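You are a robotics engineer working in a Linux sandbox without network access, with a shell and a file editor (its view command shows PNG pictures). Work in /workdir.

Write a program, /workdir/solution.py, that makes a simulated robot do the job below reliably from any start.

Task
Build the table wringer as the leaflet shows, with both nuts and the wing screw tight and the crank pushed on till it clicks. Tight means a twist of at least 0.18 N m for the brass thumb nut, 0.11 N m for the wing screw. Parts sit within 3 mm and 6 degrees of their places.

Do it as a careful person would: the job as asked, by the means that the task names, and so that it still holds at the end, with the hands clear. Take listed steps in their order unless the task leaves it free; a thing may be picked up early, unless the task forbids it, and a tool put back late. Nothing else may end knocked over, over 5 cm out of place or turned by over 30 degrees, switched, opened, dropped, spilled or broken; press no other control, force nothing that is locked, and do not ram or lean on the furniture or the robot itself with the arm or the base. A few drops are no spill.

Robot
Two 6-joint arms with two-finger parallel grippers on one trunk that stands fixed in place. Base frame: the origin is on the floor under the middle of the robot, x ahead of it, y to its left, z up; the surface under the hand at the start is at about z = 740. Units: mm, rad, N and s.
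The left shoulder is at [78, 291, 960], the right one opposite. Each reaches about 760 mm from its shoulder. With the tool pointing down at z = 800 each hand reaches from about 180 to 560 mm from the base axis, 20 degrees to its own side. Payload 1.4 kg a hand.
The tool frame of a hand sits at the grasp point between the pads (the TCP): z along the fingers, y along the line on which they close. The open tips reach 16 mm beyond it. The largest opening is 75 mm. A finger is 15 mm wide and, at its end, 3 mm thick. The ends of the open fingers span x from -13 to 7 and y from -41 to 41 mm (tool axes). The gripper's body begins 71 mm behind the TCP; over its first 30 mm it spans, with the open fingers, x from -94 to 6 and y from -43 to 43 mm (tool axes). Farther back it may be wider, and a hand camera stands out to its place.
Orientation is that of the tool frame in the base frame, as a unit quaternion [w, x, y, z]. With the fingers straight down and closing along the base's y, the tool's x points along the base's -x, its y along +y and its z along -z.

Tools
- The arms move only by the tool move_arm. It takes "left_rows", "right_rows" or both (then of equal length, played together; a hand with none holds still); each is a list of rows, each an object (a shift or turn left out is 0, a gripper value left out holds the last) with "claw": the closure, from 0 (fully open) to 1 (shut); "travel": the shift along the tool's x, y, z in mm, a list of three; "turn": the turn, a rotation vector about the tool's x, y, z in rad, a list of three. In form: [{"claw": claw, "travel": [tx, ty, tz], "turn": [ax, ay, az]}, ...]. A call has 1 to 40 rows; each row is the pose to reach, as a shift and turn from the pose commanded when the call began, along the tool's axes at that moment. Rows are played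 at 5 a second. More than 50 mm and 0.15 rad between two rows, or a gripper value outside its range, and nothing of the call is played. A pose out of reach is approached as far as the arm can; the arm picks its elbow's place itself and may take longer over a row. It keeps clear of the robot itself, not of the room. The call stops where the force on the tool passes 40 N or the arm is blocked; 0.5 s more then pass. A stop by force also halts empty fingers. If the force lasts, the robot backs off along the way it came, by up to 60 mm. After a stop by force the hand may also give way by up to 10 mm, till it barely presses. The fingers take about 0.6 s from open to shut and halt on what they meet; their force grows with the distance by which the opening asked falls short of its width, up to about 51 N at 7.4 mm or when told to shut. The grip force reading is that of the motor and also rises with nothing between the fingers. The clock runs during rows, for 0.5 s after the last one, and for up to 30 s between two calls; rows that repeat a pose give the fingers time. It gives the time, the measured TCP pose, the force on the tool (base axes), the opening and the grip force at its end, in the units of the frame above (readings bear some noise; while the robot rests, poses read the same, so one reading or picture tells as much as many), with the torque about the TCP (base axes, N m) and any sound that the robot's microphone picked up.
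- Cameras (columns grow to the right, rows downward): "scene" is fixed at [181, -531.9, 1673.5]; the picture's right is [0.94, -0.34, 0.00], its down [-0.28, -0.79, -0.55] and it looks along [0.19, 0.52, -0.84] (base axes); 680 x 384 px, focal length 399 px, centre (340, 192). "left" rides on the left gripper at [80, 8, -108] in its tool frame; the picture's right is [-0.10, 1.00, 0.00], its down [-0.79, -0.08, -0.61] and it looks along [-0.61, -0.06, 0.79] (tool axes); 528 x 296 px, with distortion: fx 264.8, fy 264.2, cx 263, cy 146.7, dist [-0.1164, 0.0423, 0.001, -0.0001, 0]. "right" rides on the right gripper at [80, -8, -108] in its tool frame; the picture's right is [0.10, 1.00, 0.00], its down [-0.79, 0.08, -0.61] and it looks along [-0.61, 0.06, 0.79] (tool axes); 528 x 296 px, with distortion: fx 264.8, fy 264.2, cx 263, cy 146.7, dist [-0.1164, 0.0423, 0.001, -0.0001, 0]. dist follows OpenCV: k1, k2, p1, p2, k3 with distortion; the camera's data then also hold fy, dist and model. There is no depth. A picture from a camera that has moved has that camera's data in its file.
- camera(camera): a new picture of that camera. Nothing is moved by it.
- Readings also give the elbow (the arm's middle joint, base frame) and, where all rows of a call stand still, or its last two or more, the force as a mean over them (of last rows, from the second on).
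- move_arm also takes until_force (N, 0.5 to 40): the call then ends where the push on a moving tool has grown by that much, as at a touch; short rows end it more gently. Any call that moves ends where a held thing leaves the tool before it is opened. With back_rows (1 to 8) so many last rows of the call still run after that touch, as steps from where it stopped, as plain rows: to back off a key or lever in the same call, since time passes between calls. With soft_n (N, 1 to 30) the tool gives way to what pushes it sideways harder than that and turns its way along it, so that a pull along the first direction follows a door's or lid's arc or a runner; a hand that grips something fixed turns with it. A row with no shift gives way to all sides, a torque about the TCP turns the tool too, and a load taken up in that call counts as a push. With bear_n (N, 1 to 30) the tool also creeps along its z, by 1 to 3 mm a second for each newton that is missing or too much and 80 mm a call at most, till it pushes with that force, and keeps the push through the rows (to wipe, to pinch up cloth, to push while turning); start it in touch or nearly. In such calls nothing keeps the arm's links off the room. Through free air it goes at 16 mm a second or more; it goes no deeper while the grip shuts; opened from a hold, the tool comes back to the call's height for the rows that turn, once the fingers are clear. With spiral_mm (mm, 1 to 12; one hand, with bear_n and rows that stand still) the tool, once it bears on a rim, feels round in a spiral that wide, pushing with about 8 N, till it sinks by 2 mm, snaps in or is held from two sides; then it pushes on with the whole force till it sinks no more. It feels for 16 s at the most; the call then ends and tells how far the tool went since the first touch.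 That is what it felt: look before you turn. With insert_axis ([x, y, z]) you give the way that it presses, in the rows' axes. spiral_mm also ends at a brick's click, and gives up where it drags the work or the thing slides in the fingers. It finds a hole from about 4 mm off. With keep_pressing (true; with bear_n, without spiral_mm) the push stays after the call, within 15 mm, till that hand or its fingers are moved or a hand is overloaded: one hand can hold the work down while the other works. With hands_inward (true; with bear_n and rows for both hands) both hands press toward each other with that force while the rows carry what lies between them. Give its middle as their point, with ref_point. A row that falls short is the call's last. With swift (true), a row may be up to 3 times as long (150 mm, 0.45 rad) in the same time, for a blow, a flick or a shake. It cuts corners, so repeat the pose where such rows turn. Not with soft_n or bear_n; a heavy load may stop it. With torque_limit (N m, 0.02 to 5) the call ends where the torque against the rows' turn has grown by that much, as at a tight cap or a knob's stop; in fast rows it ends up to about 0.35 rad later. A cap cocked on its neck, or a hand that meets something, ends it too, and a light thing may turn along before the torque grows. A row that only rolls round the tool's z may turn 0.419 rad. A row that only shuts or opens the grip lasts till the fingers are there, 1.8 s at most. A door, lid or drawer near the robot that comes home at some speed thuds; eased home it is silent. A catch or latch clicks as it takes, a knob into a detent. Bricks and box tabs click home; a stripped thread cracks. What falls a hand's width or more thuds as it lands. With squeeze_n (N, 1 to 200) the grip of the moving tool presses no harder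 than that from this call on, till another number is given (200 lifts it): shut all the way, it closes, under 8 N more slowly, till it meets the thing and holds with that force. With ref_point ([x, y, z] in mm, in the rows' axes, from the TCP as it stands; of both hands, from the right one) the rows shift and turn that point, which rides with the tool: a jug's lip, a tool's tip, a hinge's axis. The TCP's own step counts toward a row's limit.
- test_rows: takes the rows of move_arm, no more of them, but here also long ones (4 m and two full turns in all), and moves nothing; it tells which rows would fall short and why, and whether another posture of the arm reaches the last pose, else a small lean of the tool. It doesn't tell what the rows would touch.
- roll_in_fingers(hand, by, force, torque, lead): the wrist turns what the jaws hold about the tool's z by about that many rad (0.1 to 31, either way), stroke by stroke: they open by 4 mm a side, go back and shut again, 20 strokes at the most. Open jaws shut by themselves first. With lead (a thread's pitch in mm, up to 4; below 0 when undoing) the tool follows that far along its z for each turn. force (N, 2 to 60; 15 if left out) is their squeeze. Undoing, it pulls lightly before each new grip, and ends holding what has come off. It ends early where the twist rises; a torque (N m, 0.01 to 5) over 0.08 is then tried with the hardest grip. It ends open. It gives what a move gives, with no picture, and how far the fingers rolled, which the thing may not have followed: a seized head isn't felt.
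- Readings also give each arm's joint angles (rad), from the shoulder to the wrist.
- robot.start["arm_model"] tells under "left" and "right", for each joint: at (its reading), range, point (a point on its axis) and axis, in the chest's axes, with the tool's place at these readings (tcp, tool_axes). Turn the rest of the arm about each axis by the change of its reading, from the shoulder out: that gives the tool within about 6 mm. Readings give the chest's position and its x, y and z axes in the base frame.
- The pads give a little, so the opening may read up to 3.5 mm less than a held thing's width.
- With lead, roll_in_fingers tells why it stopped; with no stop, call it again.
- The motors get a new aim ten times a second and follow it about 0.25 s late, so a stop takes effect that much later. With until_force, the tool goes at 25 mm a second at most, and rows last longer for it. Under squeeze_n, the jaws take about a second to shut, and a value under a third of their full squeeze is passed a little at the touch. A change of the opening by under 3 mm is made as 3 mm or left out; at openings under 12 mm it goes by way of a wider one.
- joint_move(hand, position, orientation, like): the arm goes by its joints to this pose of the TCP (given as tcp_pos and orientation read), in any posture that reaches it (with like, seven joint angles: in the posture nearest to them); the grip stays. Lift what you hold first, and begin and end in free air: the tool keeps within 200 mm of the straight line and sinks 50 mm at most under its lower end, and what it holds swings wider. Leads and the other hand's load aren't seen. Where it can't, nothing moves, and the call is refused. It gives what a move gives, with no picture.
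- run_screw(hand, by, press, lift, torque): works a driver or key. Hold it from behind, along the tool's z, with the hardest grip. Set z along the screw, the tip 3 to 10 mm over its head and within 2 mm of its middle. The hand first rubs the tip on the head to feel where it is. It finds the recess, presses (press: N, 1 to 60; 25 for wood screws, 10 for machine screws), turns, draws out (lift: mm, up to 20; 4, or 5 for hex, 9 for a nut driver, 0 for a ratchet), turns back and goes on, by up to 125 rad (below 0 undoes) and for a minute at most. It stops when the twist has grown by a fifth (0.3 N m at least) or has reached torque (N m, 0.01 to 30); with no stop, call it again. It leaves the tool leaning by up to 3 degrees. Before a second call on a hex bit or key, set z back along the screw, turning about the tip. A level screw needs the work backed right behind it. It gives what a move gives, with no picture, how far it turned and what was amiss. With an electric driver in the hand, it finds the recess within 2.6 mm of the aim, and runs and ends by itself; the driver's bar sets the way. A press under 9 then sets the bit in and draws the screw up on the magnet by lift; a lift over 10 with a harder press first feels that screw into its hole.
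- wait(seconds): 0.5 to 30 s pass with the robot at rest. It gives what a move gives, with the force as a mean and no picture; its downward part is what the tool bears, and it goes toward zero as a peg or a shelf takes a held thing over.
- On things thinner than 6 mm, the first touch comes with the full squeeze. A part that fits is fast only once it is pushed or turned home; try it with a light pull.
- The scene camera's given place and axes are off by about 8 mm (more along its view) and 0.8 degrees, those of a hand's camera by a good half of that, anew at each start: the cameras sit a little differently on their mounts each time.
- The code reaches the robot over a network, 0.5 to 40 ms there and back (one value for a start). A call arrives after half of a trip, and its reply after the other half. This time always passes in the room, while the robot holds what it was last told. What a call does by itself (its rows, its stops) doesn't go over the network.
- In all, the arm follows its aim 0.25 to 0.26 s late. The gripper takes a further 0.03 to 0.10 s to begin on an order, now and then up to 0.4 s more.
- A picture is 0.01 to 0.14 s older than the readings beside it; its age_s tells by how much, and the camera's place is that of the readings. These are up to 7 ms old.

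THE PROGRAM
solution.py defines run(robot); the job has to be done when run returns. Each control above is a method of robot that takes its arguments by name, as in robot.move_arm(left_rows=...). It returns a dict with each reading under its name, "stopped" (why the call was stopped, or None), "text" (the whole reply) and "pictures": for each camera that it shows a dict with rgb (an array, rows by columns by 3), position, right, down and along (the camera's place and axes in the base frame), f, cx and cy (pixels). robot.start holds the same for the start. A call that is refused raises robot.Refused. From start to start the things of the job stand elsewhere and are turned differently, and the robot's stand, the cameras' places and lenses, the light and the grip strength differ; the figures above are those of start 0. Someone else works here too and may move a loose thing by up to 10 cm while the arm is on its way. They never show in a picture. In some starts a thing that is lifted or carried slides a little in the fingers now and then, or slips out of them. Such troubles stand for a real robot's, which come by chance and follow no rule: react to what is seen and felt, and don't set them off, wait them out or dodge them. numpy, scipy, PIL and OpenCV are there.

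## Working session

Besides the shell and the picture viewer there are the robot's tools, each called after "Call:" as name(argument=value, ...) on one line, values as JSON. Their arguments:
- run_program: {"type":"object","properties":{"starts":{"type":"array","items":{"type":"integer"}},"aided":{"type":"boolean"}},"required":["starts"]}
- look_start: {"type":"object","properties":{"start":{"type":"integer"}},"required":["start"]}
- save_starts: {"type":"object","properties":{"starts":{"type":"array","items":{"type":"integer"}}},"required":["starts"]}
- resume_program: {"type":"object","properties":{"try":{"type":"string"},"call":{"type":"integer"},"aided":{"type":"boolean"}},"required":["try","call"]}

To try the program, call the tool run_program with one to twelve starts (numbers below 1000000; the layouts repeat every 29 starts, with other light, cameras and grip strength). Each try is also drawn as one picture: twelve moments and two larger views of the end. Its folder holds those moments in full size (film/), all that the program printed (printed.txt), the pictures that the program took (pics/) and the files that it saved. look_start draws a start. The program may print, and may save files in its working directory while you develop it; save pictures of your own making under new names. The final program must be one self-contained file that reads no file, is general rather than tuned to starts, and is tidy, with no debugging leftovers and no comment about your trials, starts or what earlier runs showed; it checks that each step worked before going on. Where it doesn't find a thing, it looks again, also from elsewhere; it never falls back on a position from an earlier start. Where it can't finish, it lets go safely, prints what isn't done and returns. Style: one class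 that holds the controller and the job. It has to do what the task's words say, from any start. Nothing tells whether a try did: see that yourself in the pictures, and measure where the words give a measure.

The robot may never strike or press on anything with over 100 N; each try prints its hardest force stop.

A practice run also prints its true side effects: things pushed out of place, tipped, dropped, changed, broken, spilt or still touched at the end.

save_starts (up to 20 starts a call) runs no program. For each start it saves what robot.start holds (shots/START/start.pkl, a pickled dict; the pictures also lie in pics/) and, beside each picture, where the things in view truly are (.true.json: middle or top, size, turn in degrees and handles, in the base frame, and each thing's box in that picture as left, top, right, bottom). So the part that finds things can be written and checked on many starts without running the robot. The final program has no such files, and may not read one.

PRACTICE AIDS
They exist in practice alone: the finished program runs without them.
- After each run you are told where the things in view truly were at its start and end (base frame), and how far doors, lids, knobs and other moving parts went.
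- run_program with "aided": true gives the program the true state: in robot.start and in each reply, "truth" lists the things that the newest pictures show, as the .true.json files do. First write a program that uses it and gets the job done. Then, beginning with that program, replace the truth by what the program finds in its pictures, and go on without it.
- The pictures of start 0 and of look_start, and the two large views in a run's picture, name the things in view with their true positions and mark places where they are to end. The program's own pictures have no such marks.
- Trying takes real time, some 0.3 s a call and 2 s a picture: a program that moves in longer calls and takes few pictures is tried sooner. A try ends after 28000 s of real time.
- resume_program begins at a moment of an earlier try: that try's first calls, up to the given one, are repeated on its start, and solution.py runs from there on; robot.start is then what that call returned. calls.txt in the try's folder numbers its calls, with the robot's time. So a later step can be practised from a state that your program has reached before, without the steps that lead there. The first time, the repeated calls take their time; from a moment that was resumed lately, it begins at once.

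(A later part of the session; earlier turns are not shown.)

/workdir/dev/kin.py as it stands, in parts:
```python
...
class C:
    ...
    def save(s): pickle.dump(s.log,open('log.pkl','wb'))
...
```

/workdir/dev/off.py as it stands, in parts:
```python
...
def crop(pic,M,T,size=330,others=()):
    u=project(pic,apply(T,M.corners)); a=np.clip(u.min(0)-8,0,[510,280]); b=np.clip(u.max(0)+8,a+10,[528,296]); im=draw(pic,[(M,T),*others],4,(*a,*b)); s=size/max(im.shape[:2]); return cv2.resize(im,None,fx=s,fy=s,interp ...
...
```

Call:
run_program(starts=[315,316,317,318,319,320,321,322,323,324])

```text
start 315: the program ran to its end; ended at 2508 s after 1406 calls; force stops 0; side effects: none; picture: runs/054_start315/film.png
truly, at the start (base frame, mm): wringer frame middle [465.0, 2.0, 849.0], turned 87.0 degrees; drip pan middle [265.0, 445.0, 750.0], turned -100.0 degrees; bronze bearing middle [371.0, 160.0, 751.0], turned 4.0 degrees; pressure block middle [192.0, -112.0, 753.0], turned 133.0 degrees; bronze bearing middle [545.0, 220.0, 751.0], turned -136.0 degrees; pressure block middle [582.0, -36.0, 753.0], turned 102.0 degrees; wooden roller middle [412.0, 388.0, 770.0], turned 0.0 degrees; top roller middle [494.0, 398.0, 770.0], turned -180.0 degrees; leaf spring middle [322.0, 115.0, 750.0], turned 95.0 degrees; top beam middle [209.0, 216.0, 750.0], turned 92.0 degrees; steel collar middle [228.0, -162.0, 746.0], turned -50.0 degrees; feed board middle [543.0, -363.0, 746.0], turned -176.0 degrees; cloth guide middle [631.0, -102.0, 751.0], turned 64.0 degrees; steel collar middle [260.0, -94.0, 746.0], turned 31.0 degrees; feed board middle [580.0, -206.0, 746.0], turned 3.0 degrees; cloth guide middle [344.0, -408.0, 751.0], turned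 94.0 degrees
truly, at the end (base frame, mm): wringer frame middle [395.0, -5.0, 849.0], turned 57.0 degrees; top beam middle [398.0, 0.0, 926.0], turned 58.0 degrees; steel collar middle [466.0, 74.0, 938.0], turned 29.0 degrees; brass thumb nut middle [466.0, 74.0, 952.0], turned -8.0 degrees; roller rest middle [453.0, 398.0, 747.0], turned -90.0 degrees
  376 s  The pan is in its place.
  422 s  The bearing is in its place.
  554 s  The bearing is in its place.
  631 s  The wooden roller is in its place.
  689 s  The top roller is in its place.
  767 s  The block is in its place.
 1042 s  The block is in its place.
 1093 s  Setback: the spring does not sit in its place.
 1130 s  The spring is in its place.
 1205 s  The beam is in its place.
 1272 s  The collar is in its place.
 1302 s  Setback: the collar can't be made out in the fingers.
 1357 s  The collar is in its place.
 1641 s  The nut is in its place.
 1862 s  The nut is in its place.
 2222 s  The screw is in its place.
 2260 s  The board is in its place.
 2295 s  The board is in its place.
 2325 s  The guide is in its place.
 2384 s  The guide is in its place.
 2482 s  The crank is in its place.
 2502 s  The wringer is built.

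start 316: the program ran to its end; ended at 2088 s after 1188 calls; force stops 0; side effects: none; picture: runs/054_start316/film.png
truly, at the start (base frame, mm): wringer frame middle [475.0, 155.0, 849.0], turned -90.0 degrees; drip pan middle [318.0, 562.0, 750.0], turned 136.0 degrees; bronze bearing middle [259.0, 325.0, 751.0], turned 164.0 degrees; pressure block middle [247.0, 119.0, 753.0], turned -55.0 degrees; bronze bearing middle [341.0, 279.0, 751.0], turned -87.0 degrees; pressure block middle [603.0, 180.0, 753.0], turned 21.0 degrees; wooden roller middle [501.0, 515.0, 770.0], turned -13.0 degrees; top roller middle [583.0, 505.0, 770.0], turned 167.0 degrees; leaf spring middle [379.0, 203.0, 750.0], turned 91.0 degrees; top beam middle [315.0, 108.0, 750.0], turned -89.0 degrees; steel collar middle [236.0, -66.0, 746.0], turned -55.0 degrees; feed board middle [470.0, -115.0, 746.0], turned -88.0 degrees; cloth guide middle [424.0, -316.0, 751.0], turned -177.0 degrees; steel collar middle [501.0, -243.0, 746.0], turned 60.0 degrees; feed board middle [545.0, -60.0, 746.0], turned -95.0 degrees; cloth guide middle [385.0, -16.0, 751.0], turned 90.0 degrees
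truly, at the end (base frame, mm): wringer frame middle [389.0, 178.0, 849.0], turned -135.0 degrees; drip pan middle [385.0, 174.0, 764.0], turned 44.0 degrees; wooden roller middle [379.0, 169.0, 820.0], turned -45.0 degrees; top roller middle [388.0, 175.0, 864.0], turned -45.0 degrees; top beam middle [386.0, 174.0, 926.0], turned -136.0 degrees; cloth guide middle [388.0, 257.0, 851.0], turned -74.0 degrees; steel collar middle [469.0, 233.0, 938.0], turned 150.0 degrees; feed board middle [345.0, 215.0, 834.0], turned 45.0 degrees; cloth guide middle [303.0, 173.0, 851.0], turned 151.0 degrees; brass thumb nut middle [469.0, 233.0, 952.0], turned -7.0 degrees; crank middle [277.0, 67.0, 790.0], turned -45.0 degrees; roller rest middle [543.0, 515.0, 747.0], turned -103.0 degrees; screw stand middle [405.0, -225.0, 759.0], turned -90.0 degrees
   98 s  Setback: the grip on the spring missed.
  138 s  Setback: the spring slipped in the fingers.
  471 s  The pan is in its place.
  508 s  The bearing is in its place.
  551 s  The bearing is in its place.
  616 s  The wooden roller is in its place.
  676 s  The top roller is in its place.
  753 s  The block is in its place.
  814 s  The block is in its place.
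  853 s  The spring is in its place.
  922 s  The beam is in its place.
  966 s  The collar is in its place.
 1034 s  The collar is in its place.
 1265 s  The nut is in its place.
 1517 s  The nut is in its place.
 1802 s  The screw is in its place.
 1837 s  The board is in its place.
 1906 s  The board is in its place.
 1943 s  The guide is in its place.
 2010 s  The guide is in its place.
 2074 s  The crank is in its place.
 2084 s  The wringer is built.

start 317: the program ran to its end; ended at 2031 s after 1195 calls; force stops 0; side effects: none; picture: runs/054_start317/film.png
truly, at the start (base frame, mm): wringer frame middle [475.0, 11.0, 849.0], turned -94.0 degrees; drip pan middle [318.0, 467.0, 750.0], turned -76.0 degrees; bronze bearing middle [234.0, 262.0, 751.0], turned 138.0 degrees; pressure block middle [366.0, 15.0, 753.0], turned 172.0 degrees; bronze bearing middle [359.0, 90.0, 751.0], turned 9.0 degrees; pressure block middle [705.0, -281.0, 753.0], turned 65.0 degrees; wooden roller middle [445.0, 307.0, 770.0], turned -7.0 degrees; top roller middle [527.0, 306.0, 770.0], turned 173.0 degrees; leaf spring middle [311.0, -24.0, 750.0], turned -88.0 degrees; top beam middle [232.0, 56.0, 750.0], turned -80.0 degrees; steel collar middle [267.0, -249.0, 746.0], turned -180.0 degrees; feed board middle [371.0, -222.0, 746.0], turned -88.0 degrees; cloth guide middle [359.0, -507.0, 751.0], turned -161.0 degrees; steel collar middle [621.0, -365.0, 746.0], turned -113.0 degrees; feed board middle [469.0, -277.0, 746.0], turned 67.0 degrees; cloth guide middle [271.0, -360.0, 751.0], turned -16.0 degrees
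truly, at the end (base frame, mm): wringer frame middle [348.0, 9.0, 849.0], turned -146.0 degrees; drip pan middle [344.0, 5.0, 764.0], turned 34.0 degrees; wooden roller middle [337.0, 1.0, 820.0], turned 123.0 degrees; top roller middle [345.0, 8.0, 864.0], turned -57.0 degrees; top beam middle [345.0, 5.0, 926.0], turned 34.0 degrees; feed board middle [375.0, -43.0, 834.0], turned -146.0 degrees; feed board middle [312.0, 54.0, 834.0], turned 34.0 degrees; brass thumb nut middle [252.0, -36.0, 952.0], turned 153.0 degrees; brass thumb nut middle [437.0, 47.0, 952.0], turned 79.0 degrees; wing screw middle [345.0, 5.0, 937.0], turned -162.0 degrees; crank middle [215.0, -76.0, 790.0], turned 123.0 degrees; screw stand middle [355.0, -375.0, 759.0], turned -90.0 degrees; roller rest middle [487.0, 311.0, 747.0], turned -97.0 degrees
  339 s  The pan is in its place.
  422 s  The bearing is in its place.
  495 s  The bearing is in its place.
  565 s  The wooden roller is in its place.
  624 s  The top roller is in its place.
  663 s  The block is in its place.
  744 s  The block is in its place.
  814 s  The spring is in its place.
  853 s  The beam is in its place.
  894 s  The collar is in its place.
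  962 s  The collar is in its place.
  978 s  Setback: the nut slipped in the fingers.
 1211 s  The nut is in its place.
 1499 s  The nut is in its place.
 1790 s  The screw is in its place.
 1830 s  The board is in its place.
 1861 s  The board is in its place.
 1900 s  The guide is in its place.
 1937 s  The guide is in its place.
 2002 s  The crank is in its place.
 2021 s  The wringer is built.

start 318: the program ran to its end; ended at 2312 s after 1289 calls; force stops 0; side effects: none; picture: runs/054_start318/film.png
truly, at the start (base frame, mm): wringer frame middle [532.0, 84.0, 849.0], turned -95.0 degrees; drip pan middle [394.0, 501.0, 750.0], turned 87.0 degrees; bronze bearing middle [459.0, 268.0, 751.0], turned 62.0 degrees; pressure block middle [319.0, -136.0, 753.0], turned -83.0 degrees; bronze bearing middle [699.0, 76.0, 751.0], turned -44.0 degrees; pressure block middle [793.0, -259.0, 753.0], turned 73.0 degrees; wooden roller middle [535.0, 385.0, 770.0], turned -7.0 degrees; top roller middle [618.0, 385.0, 770.0], turned 173.0 degrees; leaf spring middle [382.0, 78.0, 750.0], turned 72.0 degrees; top beam middle [298.0, 79.0, 750.0], turned 89.0 degrees; steel collar middle [373.0, -72.0, 746.0], turned -146.0 degrees; feed board middle [390.0, -202.0, 746.0], turned 91.0 degrees; cloth guide middle [465.0, -493.0, 751.0], turned -36.0 degrees; steel collar middle [327.0, -200.0, 746.0], turned 118.0 degrees; feed board middle [569.0, -150.0, 746.0], turned -124.0 degrees; cloth guide middle [490.0, -449.0, 751.0], turned -142.0 degrees
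truly, at the end (base frame, mm): wringer frame middle [416.0, 100.0, 849.0], turned -145.0 degrees; drip pan middle [412.0, 98.0, 764.0], turned 36.0 degrees; pressure block middle [330.0, 39.0, 876.0], turned -145.0 degrees; wooden roller middle [405.0, 92.0, 820.0], turned 125.0 degrees; top roller middle [413.0, 98.0, 864.0], turned -55.0 degrees; leaf spring middle [413.0, 97.0, 895.0], turned 35.0 degrees; top beam middle [413.0, 98.0, 926.0], turned 35.0 degrees; steel collar middle [504.0, 142.0, 938.0], turned 14.0 degrees; feed board middle [446.0, 50.0, 834.0], turned 35.0 degrees; feed board middle [379.0, 144.0, 834.0], turned 35.0 degrees; cloth guide middle [428.0, 179.0, 851.0], turned 102.0 degrees; brass thumb nut middle [321.0, 53.0, 952.0], turned 79.0 degrees; brass thumb nut middle [503.0, 141.0, 952.0], turned -34.0 degrees; wing screw middle [413.0, 98.0, 937.0], turned 5.0 degrees; crank middle [291.0, 3.0, 790.0], turned -55.0 degrees; screw stand middle [455.0, -325.0, 759.0], turned -90.0 degrees
  292 s  Setback: the pan is not where it was.
  357 s  The pan is in its place.
  440 s  The bearing is in its place.
  551 s  The bearing is in its place.
  617 s  The wooden roller is in its place.
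  674 s  The top roller is in its place.
  711 s  The block is in its place.
  871 s  The block is in its place.
  914 s  The spring is in its place.
  955 s  The beam is in its place.
  991 s  The collar is in its place.
 1032 s  The collar is in its place.
 1273 s  The nut is in its place.
 1575 s  The nut is in its place.
 1974 s  The screw is in its place.
 2012 s  The board is in its place.
 2086 s  The board is in its place.
 2127 s  The guide is in its place.
 2210 s  The guide is in its place.
 2292 s  The crank is in its place.
 2307 s  The wringer is built.

start 319: the program ran to its end; ended at 2172 s after 1276 calls; force stops 0; side effects: none; picture: runs/054_start319/film.png
truly, at the start (base frame, mm): wringer frame middle [526.0, 91.0, 849.0], turned 67.0 degrees; drip pan middle [339.0, 459.0, 750.0], turned -113.0 degrees; bronze bearing middle [317.0, 243.0, 751.0], turned -118.0 degrees; pressure block middle [446.0, -363.0, 753.0], turned 83.0 degrees; bronze bearing middle [496.0, 273.0, 751.0], turned -80.0 degrees; pressure block middle [262.0, -145.0, 753.0], turned -23.0 degrees; wooden roller middle [493.0, 434.0, 770.0], turned -11.0 degrees; top roller middle [575.0, 428.0, 770.0], turned 169.0 degrees; leaf spring middle [354.0, 53.0, 750.0], turned -90.0 degrees; top beam middle [294.0, 88.0, 750.0], turned -93.0 degrees; steel collar middle [292.0, -355.0, 746.0], turned 101.0 degrees; feed board middle [471.0, -166.0, 746.0], turned -87.0 degrees; cloth guide middle [267.0, -210.0, 751.0], turned 142.0 degrees; steel collar middle [532.0, -188.0, 746.0], turned -20.0 degrees; feed board middle [597.0, -189.0, 746.0], turned -85.0 degrees; cloth guide middle [489.0, -281.0, 751.0], turned 111.0 degrees
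truly, at the end (base frame, mm): wringer frame middle [431.0, 135.0, 849.0], turned 23.0 degrees; drip pan middle [435.0, 138.0, 764.0], turned -157.0 degrees; bronze bearing middle [342.0, 98.0, 809.0], turned 23.0 degrees; pressure block middle [342.0, 98.0, 877.0], turned 23.0 degrees; wooden roller middle [443.0, 140.0, 820.0], turned -67.0 degrees; top roller middle [433.0, 137.0, 864.0], turned 113.0 degrees; leaf spring middle [434.0, 136.0, 895.0], turned 23.0 degrees; top beam middle [436.0, 137.0, 926.0], turned -157.0 degrees; steel collar middle [535.0, 160.0, 938.0], turned 155.0 degrees; feed board middle [412.0, 190.0, 834.0], turned -157.0 degrees; cloth guide middle [403.0, 60.0, 851.0], turned -14.0 degrees; feed board middle [458.0, 83.0, 834.0], turned -157.0 degrees; cloth guide middle [513.0, 107.0, 851.0], turned 0.0 degrees; brass thumb nut middle [337.0, 113.0, 952.0], turned -27.0 degrees; brass thumb nut middle [534.0, 160.0, 952.0], turned -80.0 degrees; wing screw middle [436.0, 137.0, 937.0], turned 9.0 degrees
  267 s  The pan is in its place.
  312 s  The bearing is in its place.
  400 s  The bearing is in its place.
  479 s  The wooden roller is in its place.
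  535 s  The top roller is in its place.
  652 s  The block is in its place.
  692 s  The block is in its place.
  772 s  Setback: the spring does not sit in its place.
  810 s  Setback: the spring does not sit in its place.
  845 s  The spring is in its place.
  913 s  The beam is in its place.
  981 s  The collar is in its place.
 1060 s  The collar is in its place.
 1313 s  The nut is in its place.
 1524 s  The nut is in its place.
 1805 s  The screw is in its place.
 1879 s  The board is in its place.
 1940 s  The board is in its place.
 2007 s  The guide is in its place.
 2049 s  The guide is in its place.
 2148 s  The crank is in its place.
 2165 s  The wringer is built.

start 320: the program ran to its end; ended at 2183 s after 1248 calls; force stops 0; side effects: none; picture: runs/054_start320/film.png
truly, at the start (base frame, mm): wringer frame middle [414.0, -19.0, 849.0], turned -81.0 degrees; drip pan middle [278.0, 380.0, 750.0], turned 66.0 degrees; bronze bearing middle [229.0, 237.0, 751.0], turned 37.0 degrees; pressure block middle [356.0, -503.0, 753.0], turned -40.0 degrees; bronze bearing middle [282.0, 115.0, 751.0], turned -121.0 degrees; pressure block middle [248.0, -227.0, 753.0], turned -9.0 degrees; wooden roller middle [447.0, 258.0, 770.0], turned 21.0 degrees; top roller middle [520.0, 297.0, 770.0], turned -159.0 degrees; leaf spring middle [303.0, -53.0, 750.0], turned -91.0 degrees; top beam middle [227.0, -42.0, 750.0], turned -82.0 degrees; steel collar middle [478.0, -195.0, 746.0], turned -112.0 degrees; feed board middle [409.0, -251.0, 746.0], turned -95.0 degrees; cloth guide middle [267.0, -399.0, 751.0], turned 169.0 degrees; steel collar middle [349.0, -556.0, 746.0], turned 2.0 degrees; feed board middle [671.0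, -291.0, 746.0], turned -176.0 degrees; cloth guide middle [507.0, -501.0, 751.0], turned 98.0 degrees
truly, at the end (base frame, mm): wringer frame middle [354.0, 16.0, 849.0], turned -143.0 degrees; drip pan middle [350.0, 14.0, 764.0], turned -144.0 degrees; wooden roller middle [343.0, 8.0, 820.0], turned -53.0 degrees; top beam middle [351.0, 13.0, 926.0], turned -143.0 degrees; cloth guide middle [267.0, 24.0, 851.0], turned -63.0 degrees; feed board middle [315.0, 59.0, 834.0], turned -143.0 degrees; brass thumb nut middle [440.0, 59.0, 952.0], turned 62.0 degrees; wing screw middle [351.0, 13.0, 937.0], turned 67.0 degrees; screw stand middle [355.0, -425.0, 759.0], turned -90.0 degrees
  305 s  The pan is in its place.
  368 s  The bearing is in its place.
  458 s  The bearing is in its place.
  546 s  The wooden roller is in its place.
  650 s  The top roller is in its place.
  711 s  The block is in its place.
  834 s  The block is in its place.
  904 s  The spring is in its place.
  954 s  The beam is in its place.
  996 s  The collar is in its place.
 1064 s  The collar is in its place.
 1288 s  The nut is in its place.
 1583 s  The nut is in its place.
 1941 s  The screw is in its place.
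 1977 s  The board is in its place.
 2020 s  The board is in its place.
 2059 s  The guide is in its place.
 2100 s  The guide is in its place.
 2161 s  The crank is in its place.
 2176 s  The wringer is built.

start 321: the program ran to its end; ended at 2247 s after 1113 calls; force stops 0; side effects: none; picture: runs/054_start321/film.png
truly, at the start (base frame, mm): wringer frame middle [517.0, 167.0, 849.0], turned 163.0 degrees; drip pan middle [381.0, 448.0, 750.0], turned -104.0 degrees; bronze bearing middle [274.0, 318.0, 751.0], turned 2.0 degrees; pressure block middle [266.0, -87.0, 753.0], turned -128.0 degrees; bronze bearing middle [354.0, 312.0, 751.0], turned -161.0 degrees; pressure block middle [348.0, -381.0, 753.0], turned -91.0 degrees; wooden roller middle [562.0, 425.0, 770.0], turned 6.0 degrees; top roller middle [643.0, 443.0, 770.0], turned -174.0 degrees; leaf spring middle [353.0, 53.0, 750.0], turned -89.0 degrees; top beam middle [255.0, 127.0, 750.0], turned -87.0 degrees; steel collar middle [451.0, -386.0, 746.0], turned -74.0 degrees; feed board middle [619.0, -300.0, 746.0], turned 177.0 degrees; cloth guide middle [598.0, -235.0, 751.0], turned 24.0 degrees; steel collar middle [418.0, -39.0, 746.0], turned 70.0 degrees; feed board middle [570.0, -115.0, 746.0], turned -25.0 degrees; cloth guide middle [591.0, 31.0, 751.0], turned -145.0 degrees
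truly, at the end (base frame, mm): wringer frame middle [359.0, 156.0, 849.0], turned 57.0 degrees; drip pan middle [361.0, 160.0, 764.0], turned -123.0 degrees; pressure block middle [308.0, 76.0, 876.0], turned -122.0 degrees; wooden roller middle [369.0, 169.0, 820.0], turned 147.0 degrees; leaf spring middle [363.0, 160.0, 895.0], turned 57.0 degrees; top beam middle [363.0, 161.0, 926.0], turned 57.0 degrees; steel collar middle [430.0, 236.0, 938.0], turned -121.0 degrees; feed board middle [619.0, -300.0, 746.0], turned 177.0 degrees; cloth guide middle [598.0, -235.0, 751.0], turned 24.0 degrees; steel collar middle [294.0, 86.0, 938.0], turned 100.0 degrees; feed board middle [570.0, -115.0, 746.0], turned -25.0 degrees; cloth guide middle [591.0, 31.0, 751.0], turned -145.0 degrees; brass thumb nut middle [436.0, 232.0, 961.0], turned -33.0 degrees; brass thumb nut middle [559.0, -21.0, 748.0], turned 64.0 degrees; wing screw middle [329.0, -148.0, 748.0], turned -126.0 degrees; crank middle [314.0, -301.0, 752.0], turned 4.0 degrees
  371 s  The pan is in its place.
  408 s  The bearing is in its place.
  488 s  The bearing is in its place.
  555 s  The wooden roller is in its place.
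  617 s  The top roller is in its place.
  693 s  The block is in its place.
  774 s  The block is in its place.
  814 s  The spring is in its place.
  888 s  The beam is in its place.
  955 s  The collar is in its place.
  990 s  The collar is in its place.
 1066 s  Setback: the nut does not sit in its place.
 1239 s  Setback: not found: nut.
 1372 s  Setback: the nut does not sit in its place.
 1541 s  Setback: not found: nut.
 1720 s  Setback: not found: nut.
 1907 s  Setback: not found: nut.
 2079 s  Setback: not found: nut.
 2242 s  Setback: not found: nut.
 2242 s  Stopped, as not found: nut. Not done: nut, nut, screw, board, board, guide, guide, crank.

start 322: the program ran to its end; ended at 2119 s after 1237 calls; force stops 0; side effects: none; picture: runs/054_start322/film.png
truly, at the start (base frame, mm): wringer frame middle [526.0, 74.0, 849.0], turned 171.0 degrees; drip pan middle [378.0, 450.0, 750.0], turned -60.0 degrees; bronze bearing middle [336.0, 251.0, 751.0], turned 95.0 degrees; pressure block middle [395.0, -150.0, 753.0], turned 42.0 degrees; bronze bearing middle [391.0, -84.0, 751.0], turned -77.0 degrees; pressure block middle [283.0, -118.0, 753.0], turned 163.0 degrees; wooden roller middle [537.0, 392.0, 770.0], turned 5.0 degrees; top roller middle [618.0, 409.0, 770.0], turned -175.0 degrees; leaf spring middle [336.0, 19.0, 750.0], turned -93.0 degrees; top beam middle [266.0, 30.0, 750.0], turned -91.0 degrees; steel collar middle [291.0, -316.0, 746.0], turned -30.0 degrees; feed board middle [457.0, -192.0, 746.0], turned -90.0 degrees; cloth guide middle [536.0, -93.0, 751.0], turned -128.0 degrees; steel collar middle [460.0, -337.0, 746.0], turned -28.0 degrees; feed board middle [551.0, -235.0, 746.0], turned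 -84.0 degrees; cloth guide middle [714.0, -320.0, 751.0], turned 170.0 degrees
truly, at the end (base frame, mm): wringer frame middle [415.0, 141.0, 849.0], turned -142.0 degrees; drip pan middle [409.0, 137.0, 764.0], turned -143.0 degrees; pressure block middle [331.0, 77.0, 876.0], turned 38.0 degrees; bronze bearing middle [332.0, 77.0, 809.0], turned -142.0 degrees; pressure block middle [490.0, 199.0, 876.0], turned -142.0 degrees; wooden roller middle [404.0, 133.0, 820.0], turned 127.0 degrees; top roller middle [411.0, 139.0, 864.0], turned -52.0 degrees; leaf spring middle [410.0, 137.0, 895.0], turned 38.0 degrees; top beam middle [412.0, 138.0, 926.0], turned -142.0 degrees; steel collar middle [322.0, 91.0, 938.0], turned 65.0 degrees; cloth guide middle [328.0, 147.0, 851.0], turned -90.0 degrees; steel collar middle [501.0, 185.0, 938.0], turned -114.0 degrees; feed board middle [375.0, 184.0, 834.0], turned 38.0 degrees; cloth guide middle [424.0, 220.0, 851.0], turned 86.0 degrees; brass thumb nut middle [500.0, 186.0, 952.0], turned 69.0 degrees; brass thumb nut middle [321.0, 90.0, 952.0], turned -61.0 degrees
  359 s  The pan is in its place.
  422 s  The bearing is in its place.
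  465 s  The bearing is in its place.
  532 s  The wooden roller is in its place.
  590 s  The top roller is in its place.
  636 s  The block is in its place.
  684 s  The block is in its place.
  757 s  The spring is in its place.
  828 s  The beam is in its place.
  867 s  The collar is in its place.
  933 s  The collar is in its place.
 1174 s  The nut is in its place.
 1481 s  The nut is in its place.
 1800 s  The screw is in its place.
 1836 s  The board is in its place.
 1909 s  The board is in its place.
 1950 s  The guide is in its place.
 2027 s  The guide is in its place.
 2105 s  The crank is in its place.
 2114 s  The wringer is built.

start 323: the program ran to its end; ended at 2253 s after 1266 calls; force stops 0; side effects: none; picture: runs/054_start323/film.png
truly, at the start (base frame, mm): wringer frame middle [571.0, 16.0, 849.0], turned -105.0 degrees; drip pan middle [383.0, 407.0, 750.0], turned -25.0 degrees; bronze bearing middle [353.0, 157.0, 751.0], turned 6.0 degrees; pressure block middle [551.0, -412.0, 753.0], turned 122.0 degrees; bronze bearing middle [736.0, 242.0, 751.0], turned 37.0 degrees; pressure block middle [296.0, -408.0, 753.0], turned -96.0 degrees; wooden roller middle [532.0, 307.0, 770.0], turned 1.0 degrees; top roller middle [614.0, 318.0, 770.0], turned -179.0 degrees; leaf spring middle [404.0, -37.0, 750.0], turned 92.0 degrees; top beam middle [313.0, -51.0, 750.0], turned -93.0 degrees; steel collar middle [371.0, -417.0, 746.0], turned 154.0 degrees; feed board middle [492.0, -252.0, 746.0], turned -84.0 degrees; cloth guide middle [414.0, -256.0, 751.0], turned 61.0 degrees; steel collar middle [558.0, -308.0, 746.0], turned -22.0 degrees; feed board middle [697.0, -497.0, 746.0], turned -167.0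 degrees; cloth guide middle [403.0, -186.0, 751.0], turned 80.0 degrees
truly, at the end (base frame, mm): wringer frame middle [393.0, 31.0, 849.0], turned -142.0 degrees; drip pan middle [391.0, 30.0, 764.0], turned 38.0 degrees; wooden roller middle [382.0, 24.0, 820.0], turned -52.0 degrees; top roller middle [392.0, 29.0, 864.0], turned -52.0 degrees; top beam middle [390.0, 29.0, 926.0], turned 38.0 degrees; feed board middle [424.0, -18.0, 834.0], turned -142.0 degrees; cloth guide middle [402.0, 111.0, 851.0], turned 161.0 degrees; feed board middle [355.0, 74.0, 834.0], turned 38.0 degrees; cloth guide middle [307.0, 38.0, 851.0], turned -146.0 degrees; brass thumb nut middle [300.0, -20.0, 952.0], turned -59.0 degrees; brass thumb nut middle [479.0, 76.0, 952.0], turned -150.0 degrees; wing screw middle [390.0, 29.0, 937.0], turned 67.0 degrees; crank middle [268.0, -65.0, 790.0], turned -52.0 degrees; screw stand middle [455.0, -375.0, 759.0], turned -90.0 degrees
  345 s  The pan is in its place.
  422 s  The bearing is in its place.
  534 s  The bearing is in its place.
  603 s  The wooden roller is in its place.
  661 s  The top roller is in its place.
  726 s  The block is in its place.
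  800 s  The block is in its place.
  848 s  Setback: the spring does not sit in its place.
  886 s  The spring is in its place.
  955 s  The beam is in its place.
  989 s  The collar is in its place.
 1055 s  The collar is in its place.
 1276 s  The nut is in its place.
 1612 s  The nut is in its place.
 1971 s  The screw is in its place.
 2011 s  The board is in its place.
 2085 s  The board is in its place.
 2129 s  The guide is in its place.
 2165 s  The guide is in its place.
 2228 s  The crank is in its place.
 2244 s  The wringer is built.

start 324: the program ran to its end; ended at 2096 s after 1208 calls; force stops 0; side effects: none; picture: runs/054_start324/film.png
truly, at the start (base frame, mm): wringer frame middle [497.0, 169.0, 849.0], turned 92.0 degrees; drip pan middle [352.0, 475.0, 750.0], turned -95.0 degrees; bronze bearing middle [372.0, 233.0, 751.0], turned 77.0 degrees; pressure block middle [547.0, 5.0, 753.0], turned 55.0 degrees; bronze bearing middle [297.0, 334.0, 751.0], turned -20.0 degrees; pressure block middle [278.0, -38.0, 753.0], turned -156.0 degrees; wooden roller middle [498.0, 497.0, 770.0], turned -8.0 degrees; top roller middle [581.0, 495.0, 770.0], turned 172.0 degrees; leaf spring middle [385.0, 80.0, 750.0], turned -81.0 degrees; top beam middle [268.0, 145.0, 750.0], turned -94.0 degrees; steel collar middle [593.0, -45.0, 746.0], turned -10.0 degrees; feed board middle [316.0, -127.0, 746.0], turned -159.0 degrees; cloth guide middle [699.0, -113.0, 751.0], turned 72.0 degrees; steel collar middle [265.0, -316.0, 746.0], turned 122.0 degrees; feed board middle [501.0, -133.0, 746.0], turned 70.0 degrees; cloth guide middle [640.0, -244.0, 751.0], turned 138.0 degrees
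truly, at the end (base frame, mm): wringer frame middle [366.0, 177.0, 849.0], turned 48.0 degrees; drip pan middle [369.0, 180.0, 764.0], turned -132.0 degrees; top beam middle [368.0, 180.0, 926.0], turned -132.0 degrees; feed board middle [326.0, 219.0, 834.0], turned 48.0 degrees; cloth guide middle [372.0, 98.0, 851.0], turned 59.0 degrees; steel collar middle [448.0, 244.0, 938.0], turned 24.0 degrees; feed board middle [412.0, 142.0, 834.0], turned 48.0 degrees; cloth guide middle [453.0, 187.0, 851.0], turned 91.0 degrees; brass thumb nut middle [448.0, 245.0, 952.0], turned -153.0 degrees; brass thumb nut middle [290.0, 117.0, 952.0], turned -90.0 degrees; wing screw middle [368.0, 180.0, 937.0], turned 19.0 degrees; roller rest middle [541.0, 501.0, 747.0], turned -98.0 degrees; screw stand middle [405.0, -225.0, 759.0], turned -90.0 degrees
  328 s  The pan is in its place.
  397 s  The bearing is in its place.
  449 s  The bearing is in its place.
  524 s  The wooden roller is in its place.
  585 s  The top roller is in its place.
  627 s  The block is in its place.
  718 s  The block is in its place.
  761 s  The spring is in its place.
  830 s  The beam is in its place.
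  897 s  The collar is in its place.
  969 s  The collar is in its place.
 1224 s  The nut is in its place.
 1448 s  The nut is in its place.
 1741 s  The screw is in its place.
 1791 s  The board is in its place.
 1826 s  The board is in its place.
 1892 s  The guide is in its place.
 1970 s  The guide is in its place.
 2082 s  The crank is in its place.
 2090 s  The wringer is built.
```

```bash
cd /workdir; cmp solution.py tmp/solution_B2.py && echo same; ls runs/054_start315 runs/054_start315/film; python3 -c "
from PIL import Image
print(Image.open('runs/054_start315/film.png').size)"; ls runs/054_start321/pics | wc -l; tail -3 runs/054_start321/calls.txt
```

```text
same
runs/054_start315:
calls.txt
film
film.png
pics
printed.txt
solution.py

runs/054_start315/film:
00_0s.png
01_50s.png
02_125s.png
03_250s.png
04_390s.png
05_596s.png
06_843s.png
07_1166s.png
08_1435s.png
09_1769s.png
10_2065s.png
11_2508s.png
(1280, 1000)
612
1111 2241.9 s camera
1112 2245.5 s move_arm
1113 2246.7 s move_arm
```

View /workdir/runs/054_start321/film.png

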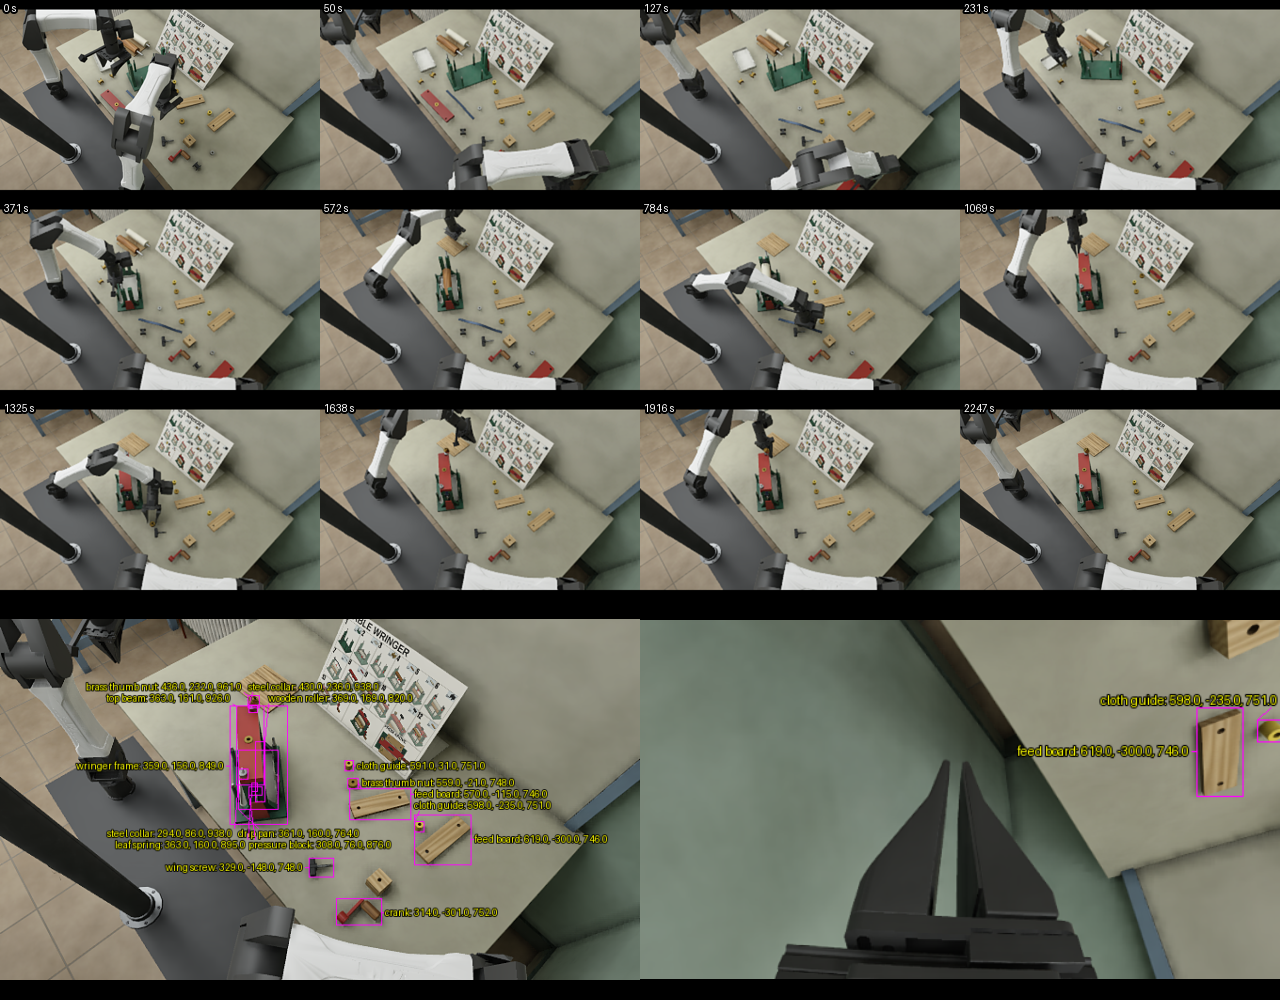

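```bash
cd /workdir; cat > /tmp/t1.py <<'E'
from PIL import Image, ImageDraw
import glob
W=Image.new('RGB',(1590,1200))
for i,s in enumerate((315,316,317,318,319,320,322,323,324)):
    im=Image.open(sorted(glob.glob(f'runs/054_start{s}/film/11_*'))[0]).convert('RGB')
    import numpy as np
    a=np.asarray(im).astype(int); m=(a[...,0]>a[...,1]+55)&(a[...,0]>a[...,2]+55)&(abs(a[...,1]-a[...,2])<22)
    ys,xs=np.nonzero(m); cx,cy=np.median(xs),np.median(ys)+15
    c=im.crop((cx-93,cy-70,cx+93,cy+70)).resize((530,400),Image.LANCZOS); ImageDraw.Draw(c).text((5,5),str(s),fill=(255,0,255)); W.paste(c,(i%3*530,i//3*400))
W.save('tmp/a.png')
E
python3 /tmp/t1.py; awk '$2>985 && $2<1075 && /camera/' runs/054_start321/calls.txt | tr '\n' ';'; echo; awk '$2>1285 && $2<1380 && /camera/' runs/054_start321/calls.txt | tr '\n' ';'; echo;  awk '$2>1000 && $2<1045' runs/054_start321/calls.txt | tr '\n' ';'; ls runs/054_start321/pics | sed -n '250,300p' | grep png | tr '\n' ' '
```

```text
603 990.1 s camera;607 1000.5 s camera;611 1006.6 s camera;613 1008.7 s camera;618 1015.3 s camera;622 1027.6 s camera;628 1035.8 s camera;630 1039.6 s camera;634 1043.2 s camera;645 1057.5 s camera;647 1062.6 s camera;649 1064.3 s camera;651 1066.2 s camera;653 1069.0 s camera;
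735 1288.3 s camera;737 1291.5 s camera;740 1297.7 s camera;742 1302.2 s camera;749 1314.2 s camera;751 1320.1 s camera;756 1326.5 s camera;760 1334.5 s camera;766 1342.9 s camera;768 1346.8 s camera;772 1350.5 s camera;785 1362.7 s camera;787 1365.5 s camera;789 1367.3 s camera;791 1372.2 s camera;
606 1000.5 s move_arm;607 1000.5 s camera;608 1003.2 s move_arm;609 1004.9 s move_arm;610 1006.6 s move_arm;611 1006.6 s camera;612 1008.7 s move_arm;613 1008.7 s camera;614 1011.0 s move_arm;615 1012.7 s move_arm;616 1013.6 s move_arm;617 1015.3 s move_arm;618 1015.3 s camera;619 1020.3 s move_arm;620 1026.5 s move_arm;621 1027.6 s move_arm;622 1027.6 s camera;623 1030.5 s move_arm;624 1031.5 s move_arm;625 1032.4 s move_arm;626 1033.5 s move_arm;627 1035.8 s move_arm;628 1035.8 s camera;629 1039.6 s move_arm;630 1039.6 s camera;631 1040.6 s move_arm;632 1041.9 s move_arm;633 1043.2 s move_arm;634 1043.2 s camera;635 1044.2 s move_arm;246_left.png 260_left.png 264_left.png 269_left.png 271_left.png 275_left.png 290_left.png 302_left.png 305_left.png 310_left.png 314_left.png 319_left.png 341_left.png 352_left.png 356_left.png 362_left.png 364_left.png 370_left.png 403_left.png 407_right.png 413_right.png 415_right.png 420_right.png 423_left.png 428_left.png 431_left.png 
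```

View /workdir/tmp/a.png

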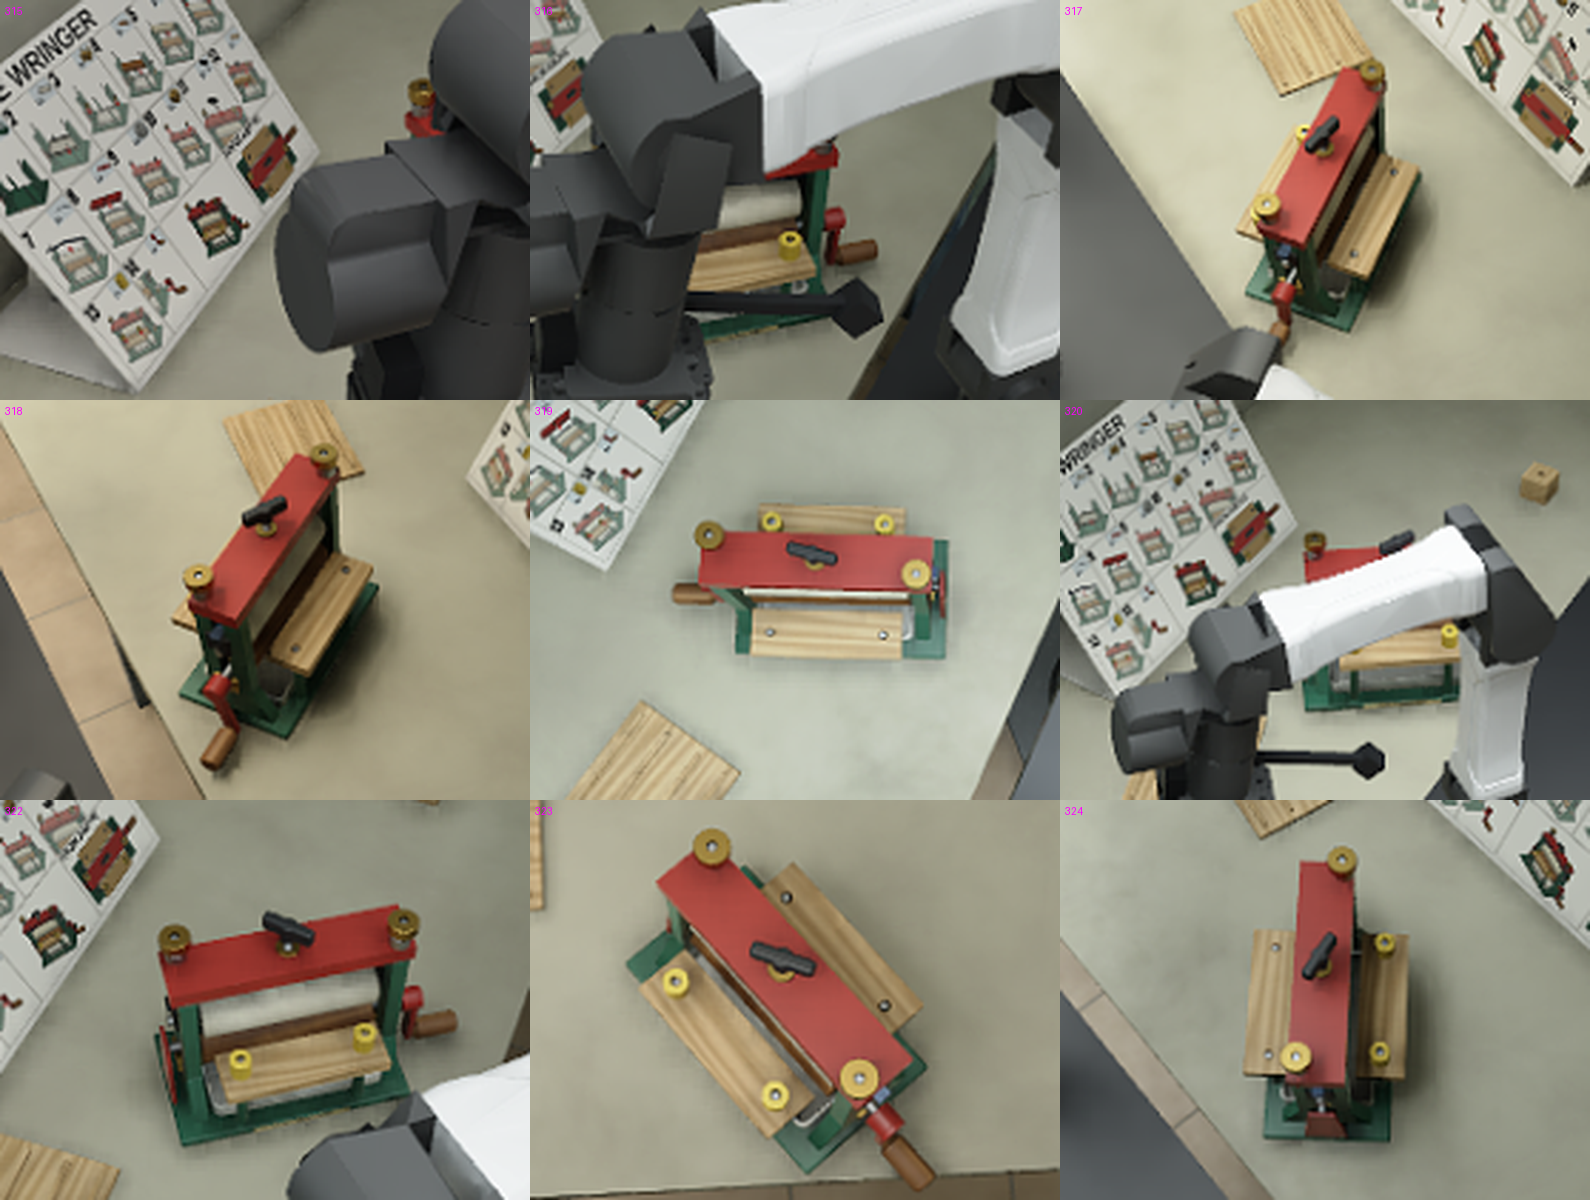

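```bash
cd /workdir; cat > /tmp/t1.py <<'E'
import cv2,glob,numpy as np,os
def sheet(fs,out,c=3):
    ims=[]
    for f in fs:
        im=cv2.imread(f); im=(255*(im/255.)**.8).astype('u1'); cv2.putText(im,f.split('start')[1][:3]+' '+os.path.basename(f)[:-4],(4,16),0,.55,(255,0,255),2); ims.append(im)
    while len(ims)%c: ims.append(0*ims[0])
    cv2.imwrite(out,np.vstack([np.hstack(ims[i:i+c]) for i in range(0,len(ims),c)]))
def pics(s): return sorted([f for f in glob.glob(f'runs/054_start{s}/pics/*.png') if 'scene' not in f],key=lambda f:int(os.path.basename(f).split('_')[0]))
sheet(sum([pics(s)[-4:-1] for s in (315,316,320)],[]),'tmp/a.png')
P={int(os.path.basename(f).split('_')[0]):f for f in pics(321)}
sheet([P[n] for n in (622,628,630,634,645,647,760,766,768,772,785,787)],'tmp/b.png')
E
python3 /tmp/t1.py; sed -n '622,652p' runs/054_start321/calls.txt | tr '\n' ';'; cat runs/054_start321/pics/634_*.json | head -c 900; sed -n 1,110p src/i_motion.py
```

```text
622 1027.6 s camera;623 1030.5 s move_arm;624 1031.5 s move_arm;625 1032.4 s move_arm;626 1033.5 s move_arm;627 1035.8 s move_arm;628 1035.8 s camera;629 1039.6 s move_arm;630 1039.6 s camera;631 1040.6 s move_arm;632 1041.9 s move_arm;633 1043.2 s move_arm;634 1043.2 s camera;635 1044.2 s move_arm;636 1045.2 s move_arm;637 1046.1 s move_arm;638 1047.0 s move_arm;639 1047.9 s move_arm;640 1048.8 s move_arm;641 1049.9 s move_arm;642 1054.6 s move_arm;643 1055.8 s move_arm;644 1057.5 s move_arm;645 1057.5 s camera;646 1062.6 s move_arm;647 1062.6 s camera;648 1064.3 s move_arm;649 1064.3 s camera;650 1066.2 s move_arm;651 1066.2 s camera;652 1069.0 s move_arm;{"position": [244.9, 1.9, 1112.5], "right": [-0.8797, 0.4727, -0.0526], "down": [0.3375, 0.6985, 0.6311], "along": [0.3351, 0.5373, -0.774], "f": 264.8, "cx":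 263.0, "cy": 146.7, "fy": 264.2, "dist": [-0.1164, 0.0423, 0.001, -0.0001, 0], "model": "radial", "age_s": 0.091}    # -- moving: an order is a pose as the motors read it, all other poses are true ones --------

    def call(self, control, **arguments):
        try:
            self.reply = getattr(self.robot, control)(**arguments)
        except self.robot.Refused as refusal:
            raise Setback(f"a move was refused: {refusal}") from None
        self.clicked |= any(sound in str(self.reply.get("heard")) for sound in ("click", "snap"))
        return self.reply

    def reading(self, hand):
        T = shift(self.reply[hand + "_tcp_pos"])
        T[:3, :3] = Rotation.from_quat(np.roll(self.reply[hand + "_orientation"], -1)).as_matrix()
        return T

    def width(self, hand):
        return self.reply[hand + "_width"]

    def truly(self, hand, order):
        return true_tool(hand, inverse(hand, order)[0], self.errors[hand])

    def tool(self, hand):
        return self.truly(hand, self.reading(hand))

    def aim(self, hand, T, rounds=3):
        """The order that brings the tool to a pose."""
        order = T
        for _ in range(rounds):
            q = inverse(hand, order)[0]
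            order = T @ inv(true_tool(hand, q, self.errors[hand])) @ forward(hand, q)
        return order

    def posture(self, hand, T):
        """The angles that a pose needs, and how far they stay from their limits, as read and truly."""
        q, margin = inverse(hand, self.aim(hand, T, 1))
        return q, np.minimum(margin, (JOINT_LIMITS - abs(q + self.errors[hand][OFFSET])).min(-1))

    def reach(self, hand, T):
        return self.posture(hand, T)[1]

    def play(self, hand, orders, opening=None, hold=2, **options):
        """Plays orders as rows; tells whether they ran to their end.

        A row that falls a little short ends a call, and the next call goes on from there."""
        orders = list(orders) + [orders[-1]] * hold
        for _ in range(24):
            steps = untwist(inv(self.order[hand]) @ np.array(orders[:40])).round(6)
            count = int(np.argmax(np.r_[norm(steps[:, 3:]) > 2.3, True]))
            rows = [{"travel": v[:3].tolist(), "turn": v[3:].tolist()} for v in steps[:count]]
            if opening is not None:
                self.opening[hand] = opening
                rows[0]["claw"] = float(1 - opening / OPEN)
            if self.call("move_arm", **{hand + "_rows": rows}, **options)["stopped"]:
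                break
            short = re.search(r"\(row (\d+):.*?short by ([\d.]+) mm and ([\d.]+) rad", self.reply["text"])
            count, mm, rad = map(float, short.groups()) if short else (count, 0, 0)
            last, orders = orders[int(count) - 1], orders[int(count):]
            miss = untwist(inv(last) @ self.reading(hand))
            shares = np.minimum((mm, rad) / (norm(miss.reshape(2, 3)) + 1e-6), 1)
            self.order[hand] = last @ twist(miss * shares.repeat(3))
            if mm > 30 or rad > 0.3:
                break
            if short:
                orders = self.line(self.order[hand], [T for T in orders if not np.allclose(T, last)], 48)
            if not orders:
                return True
        self.order[hand] = self.reading(hand)
        if "passed its limit" in str(self.reply["stopped"]):
            self.jolted.add(hand)
        if self.load[hand] and "left the tool" in str(self.reply["stopped"]):
            self.lose(hand)
        return False

    def halted(self, hand):
        self.jolted.add(hand)
        return Setback(f"the {hand} hand was stopped: {self.reply['stopped'] or 'it falls short'}")

    def lose(self, hand):
        """Notes that a thing has fallen from the fingers, or has turned over between them."""
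        thing, self.load[hand] = self.load[hand], None
        self.set_fingers(hand, 0)
        if self.width(hand) > 3:
            thing.askew, self.load[hand] = True, thing
        else:
            thing.pose, thing.hand, thing.lost = self.tool(hand) @ thing.held, None, True
        raise Setback(f"the {thing.kind} slipped in the fingers")

    def line(self, start, orders, step):
        """Rows from one order through others, at most `step` apart."""
        rows = [start]
        for order, mm in zip(orders, np.broadcast_to(step, len(orders))):
            v = untwist(inv(rows[-1]) @ order)
            count = max(norm(v[:3]) / mm, norm(v[3:]) / min(0.11, mm / 120), 1)
            rows += list(between(rows[-1], order, int(np.ceil(count))))
        return rows[1:]

    def move(self, hand, poses, step=25.0, **options):
        """Goes straight through one or more poses."""
        orders = self.aim(hand, np.reshape(poses, (-1, 4, 4)))
        return self.play(hand, self.line(self.order[hand], orders, step), **options)

    def settle(self, hand):
        """In free air the reading tells where the order truly leads."""
        reading = self.reading(hand)
        near = norm((reading - self.order[hand])[:3, 3]) < 7
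        self.order[hand] = between(self.order[hand], reading, 2)[0] if near else reading

    def relax(self, hand):
        """Takes the strain out of an arm that holds something fixed."""
        self.play(hand, self.line(self.order[hand], [shift(0, 0, -1) @ self.reading(hand)], 6))Traceback (most recent call last):
  File "/tmp/t1.py", line 11, in <module>
    sheet([P[n] for n in (622,628,630,634,645,647,760,766,768,772,785,787)],'tmp/b.png')
           ~^^^
KeyError: 622
```

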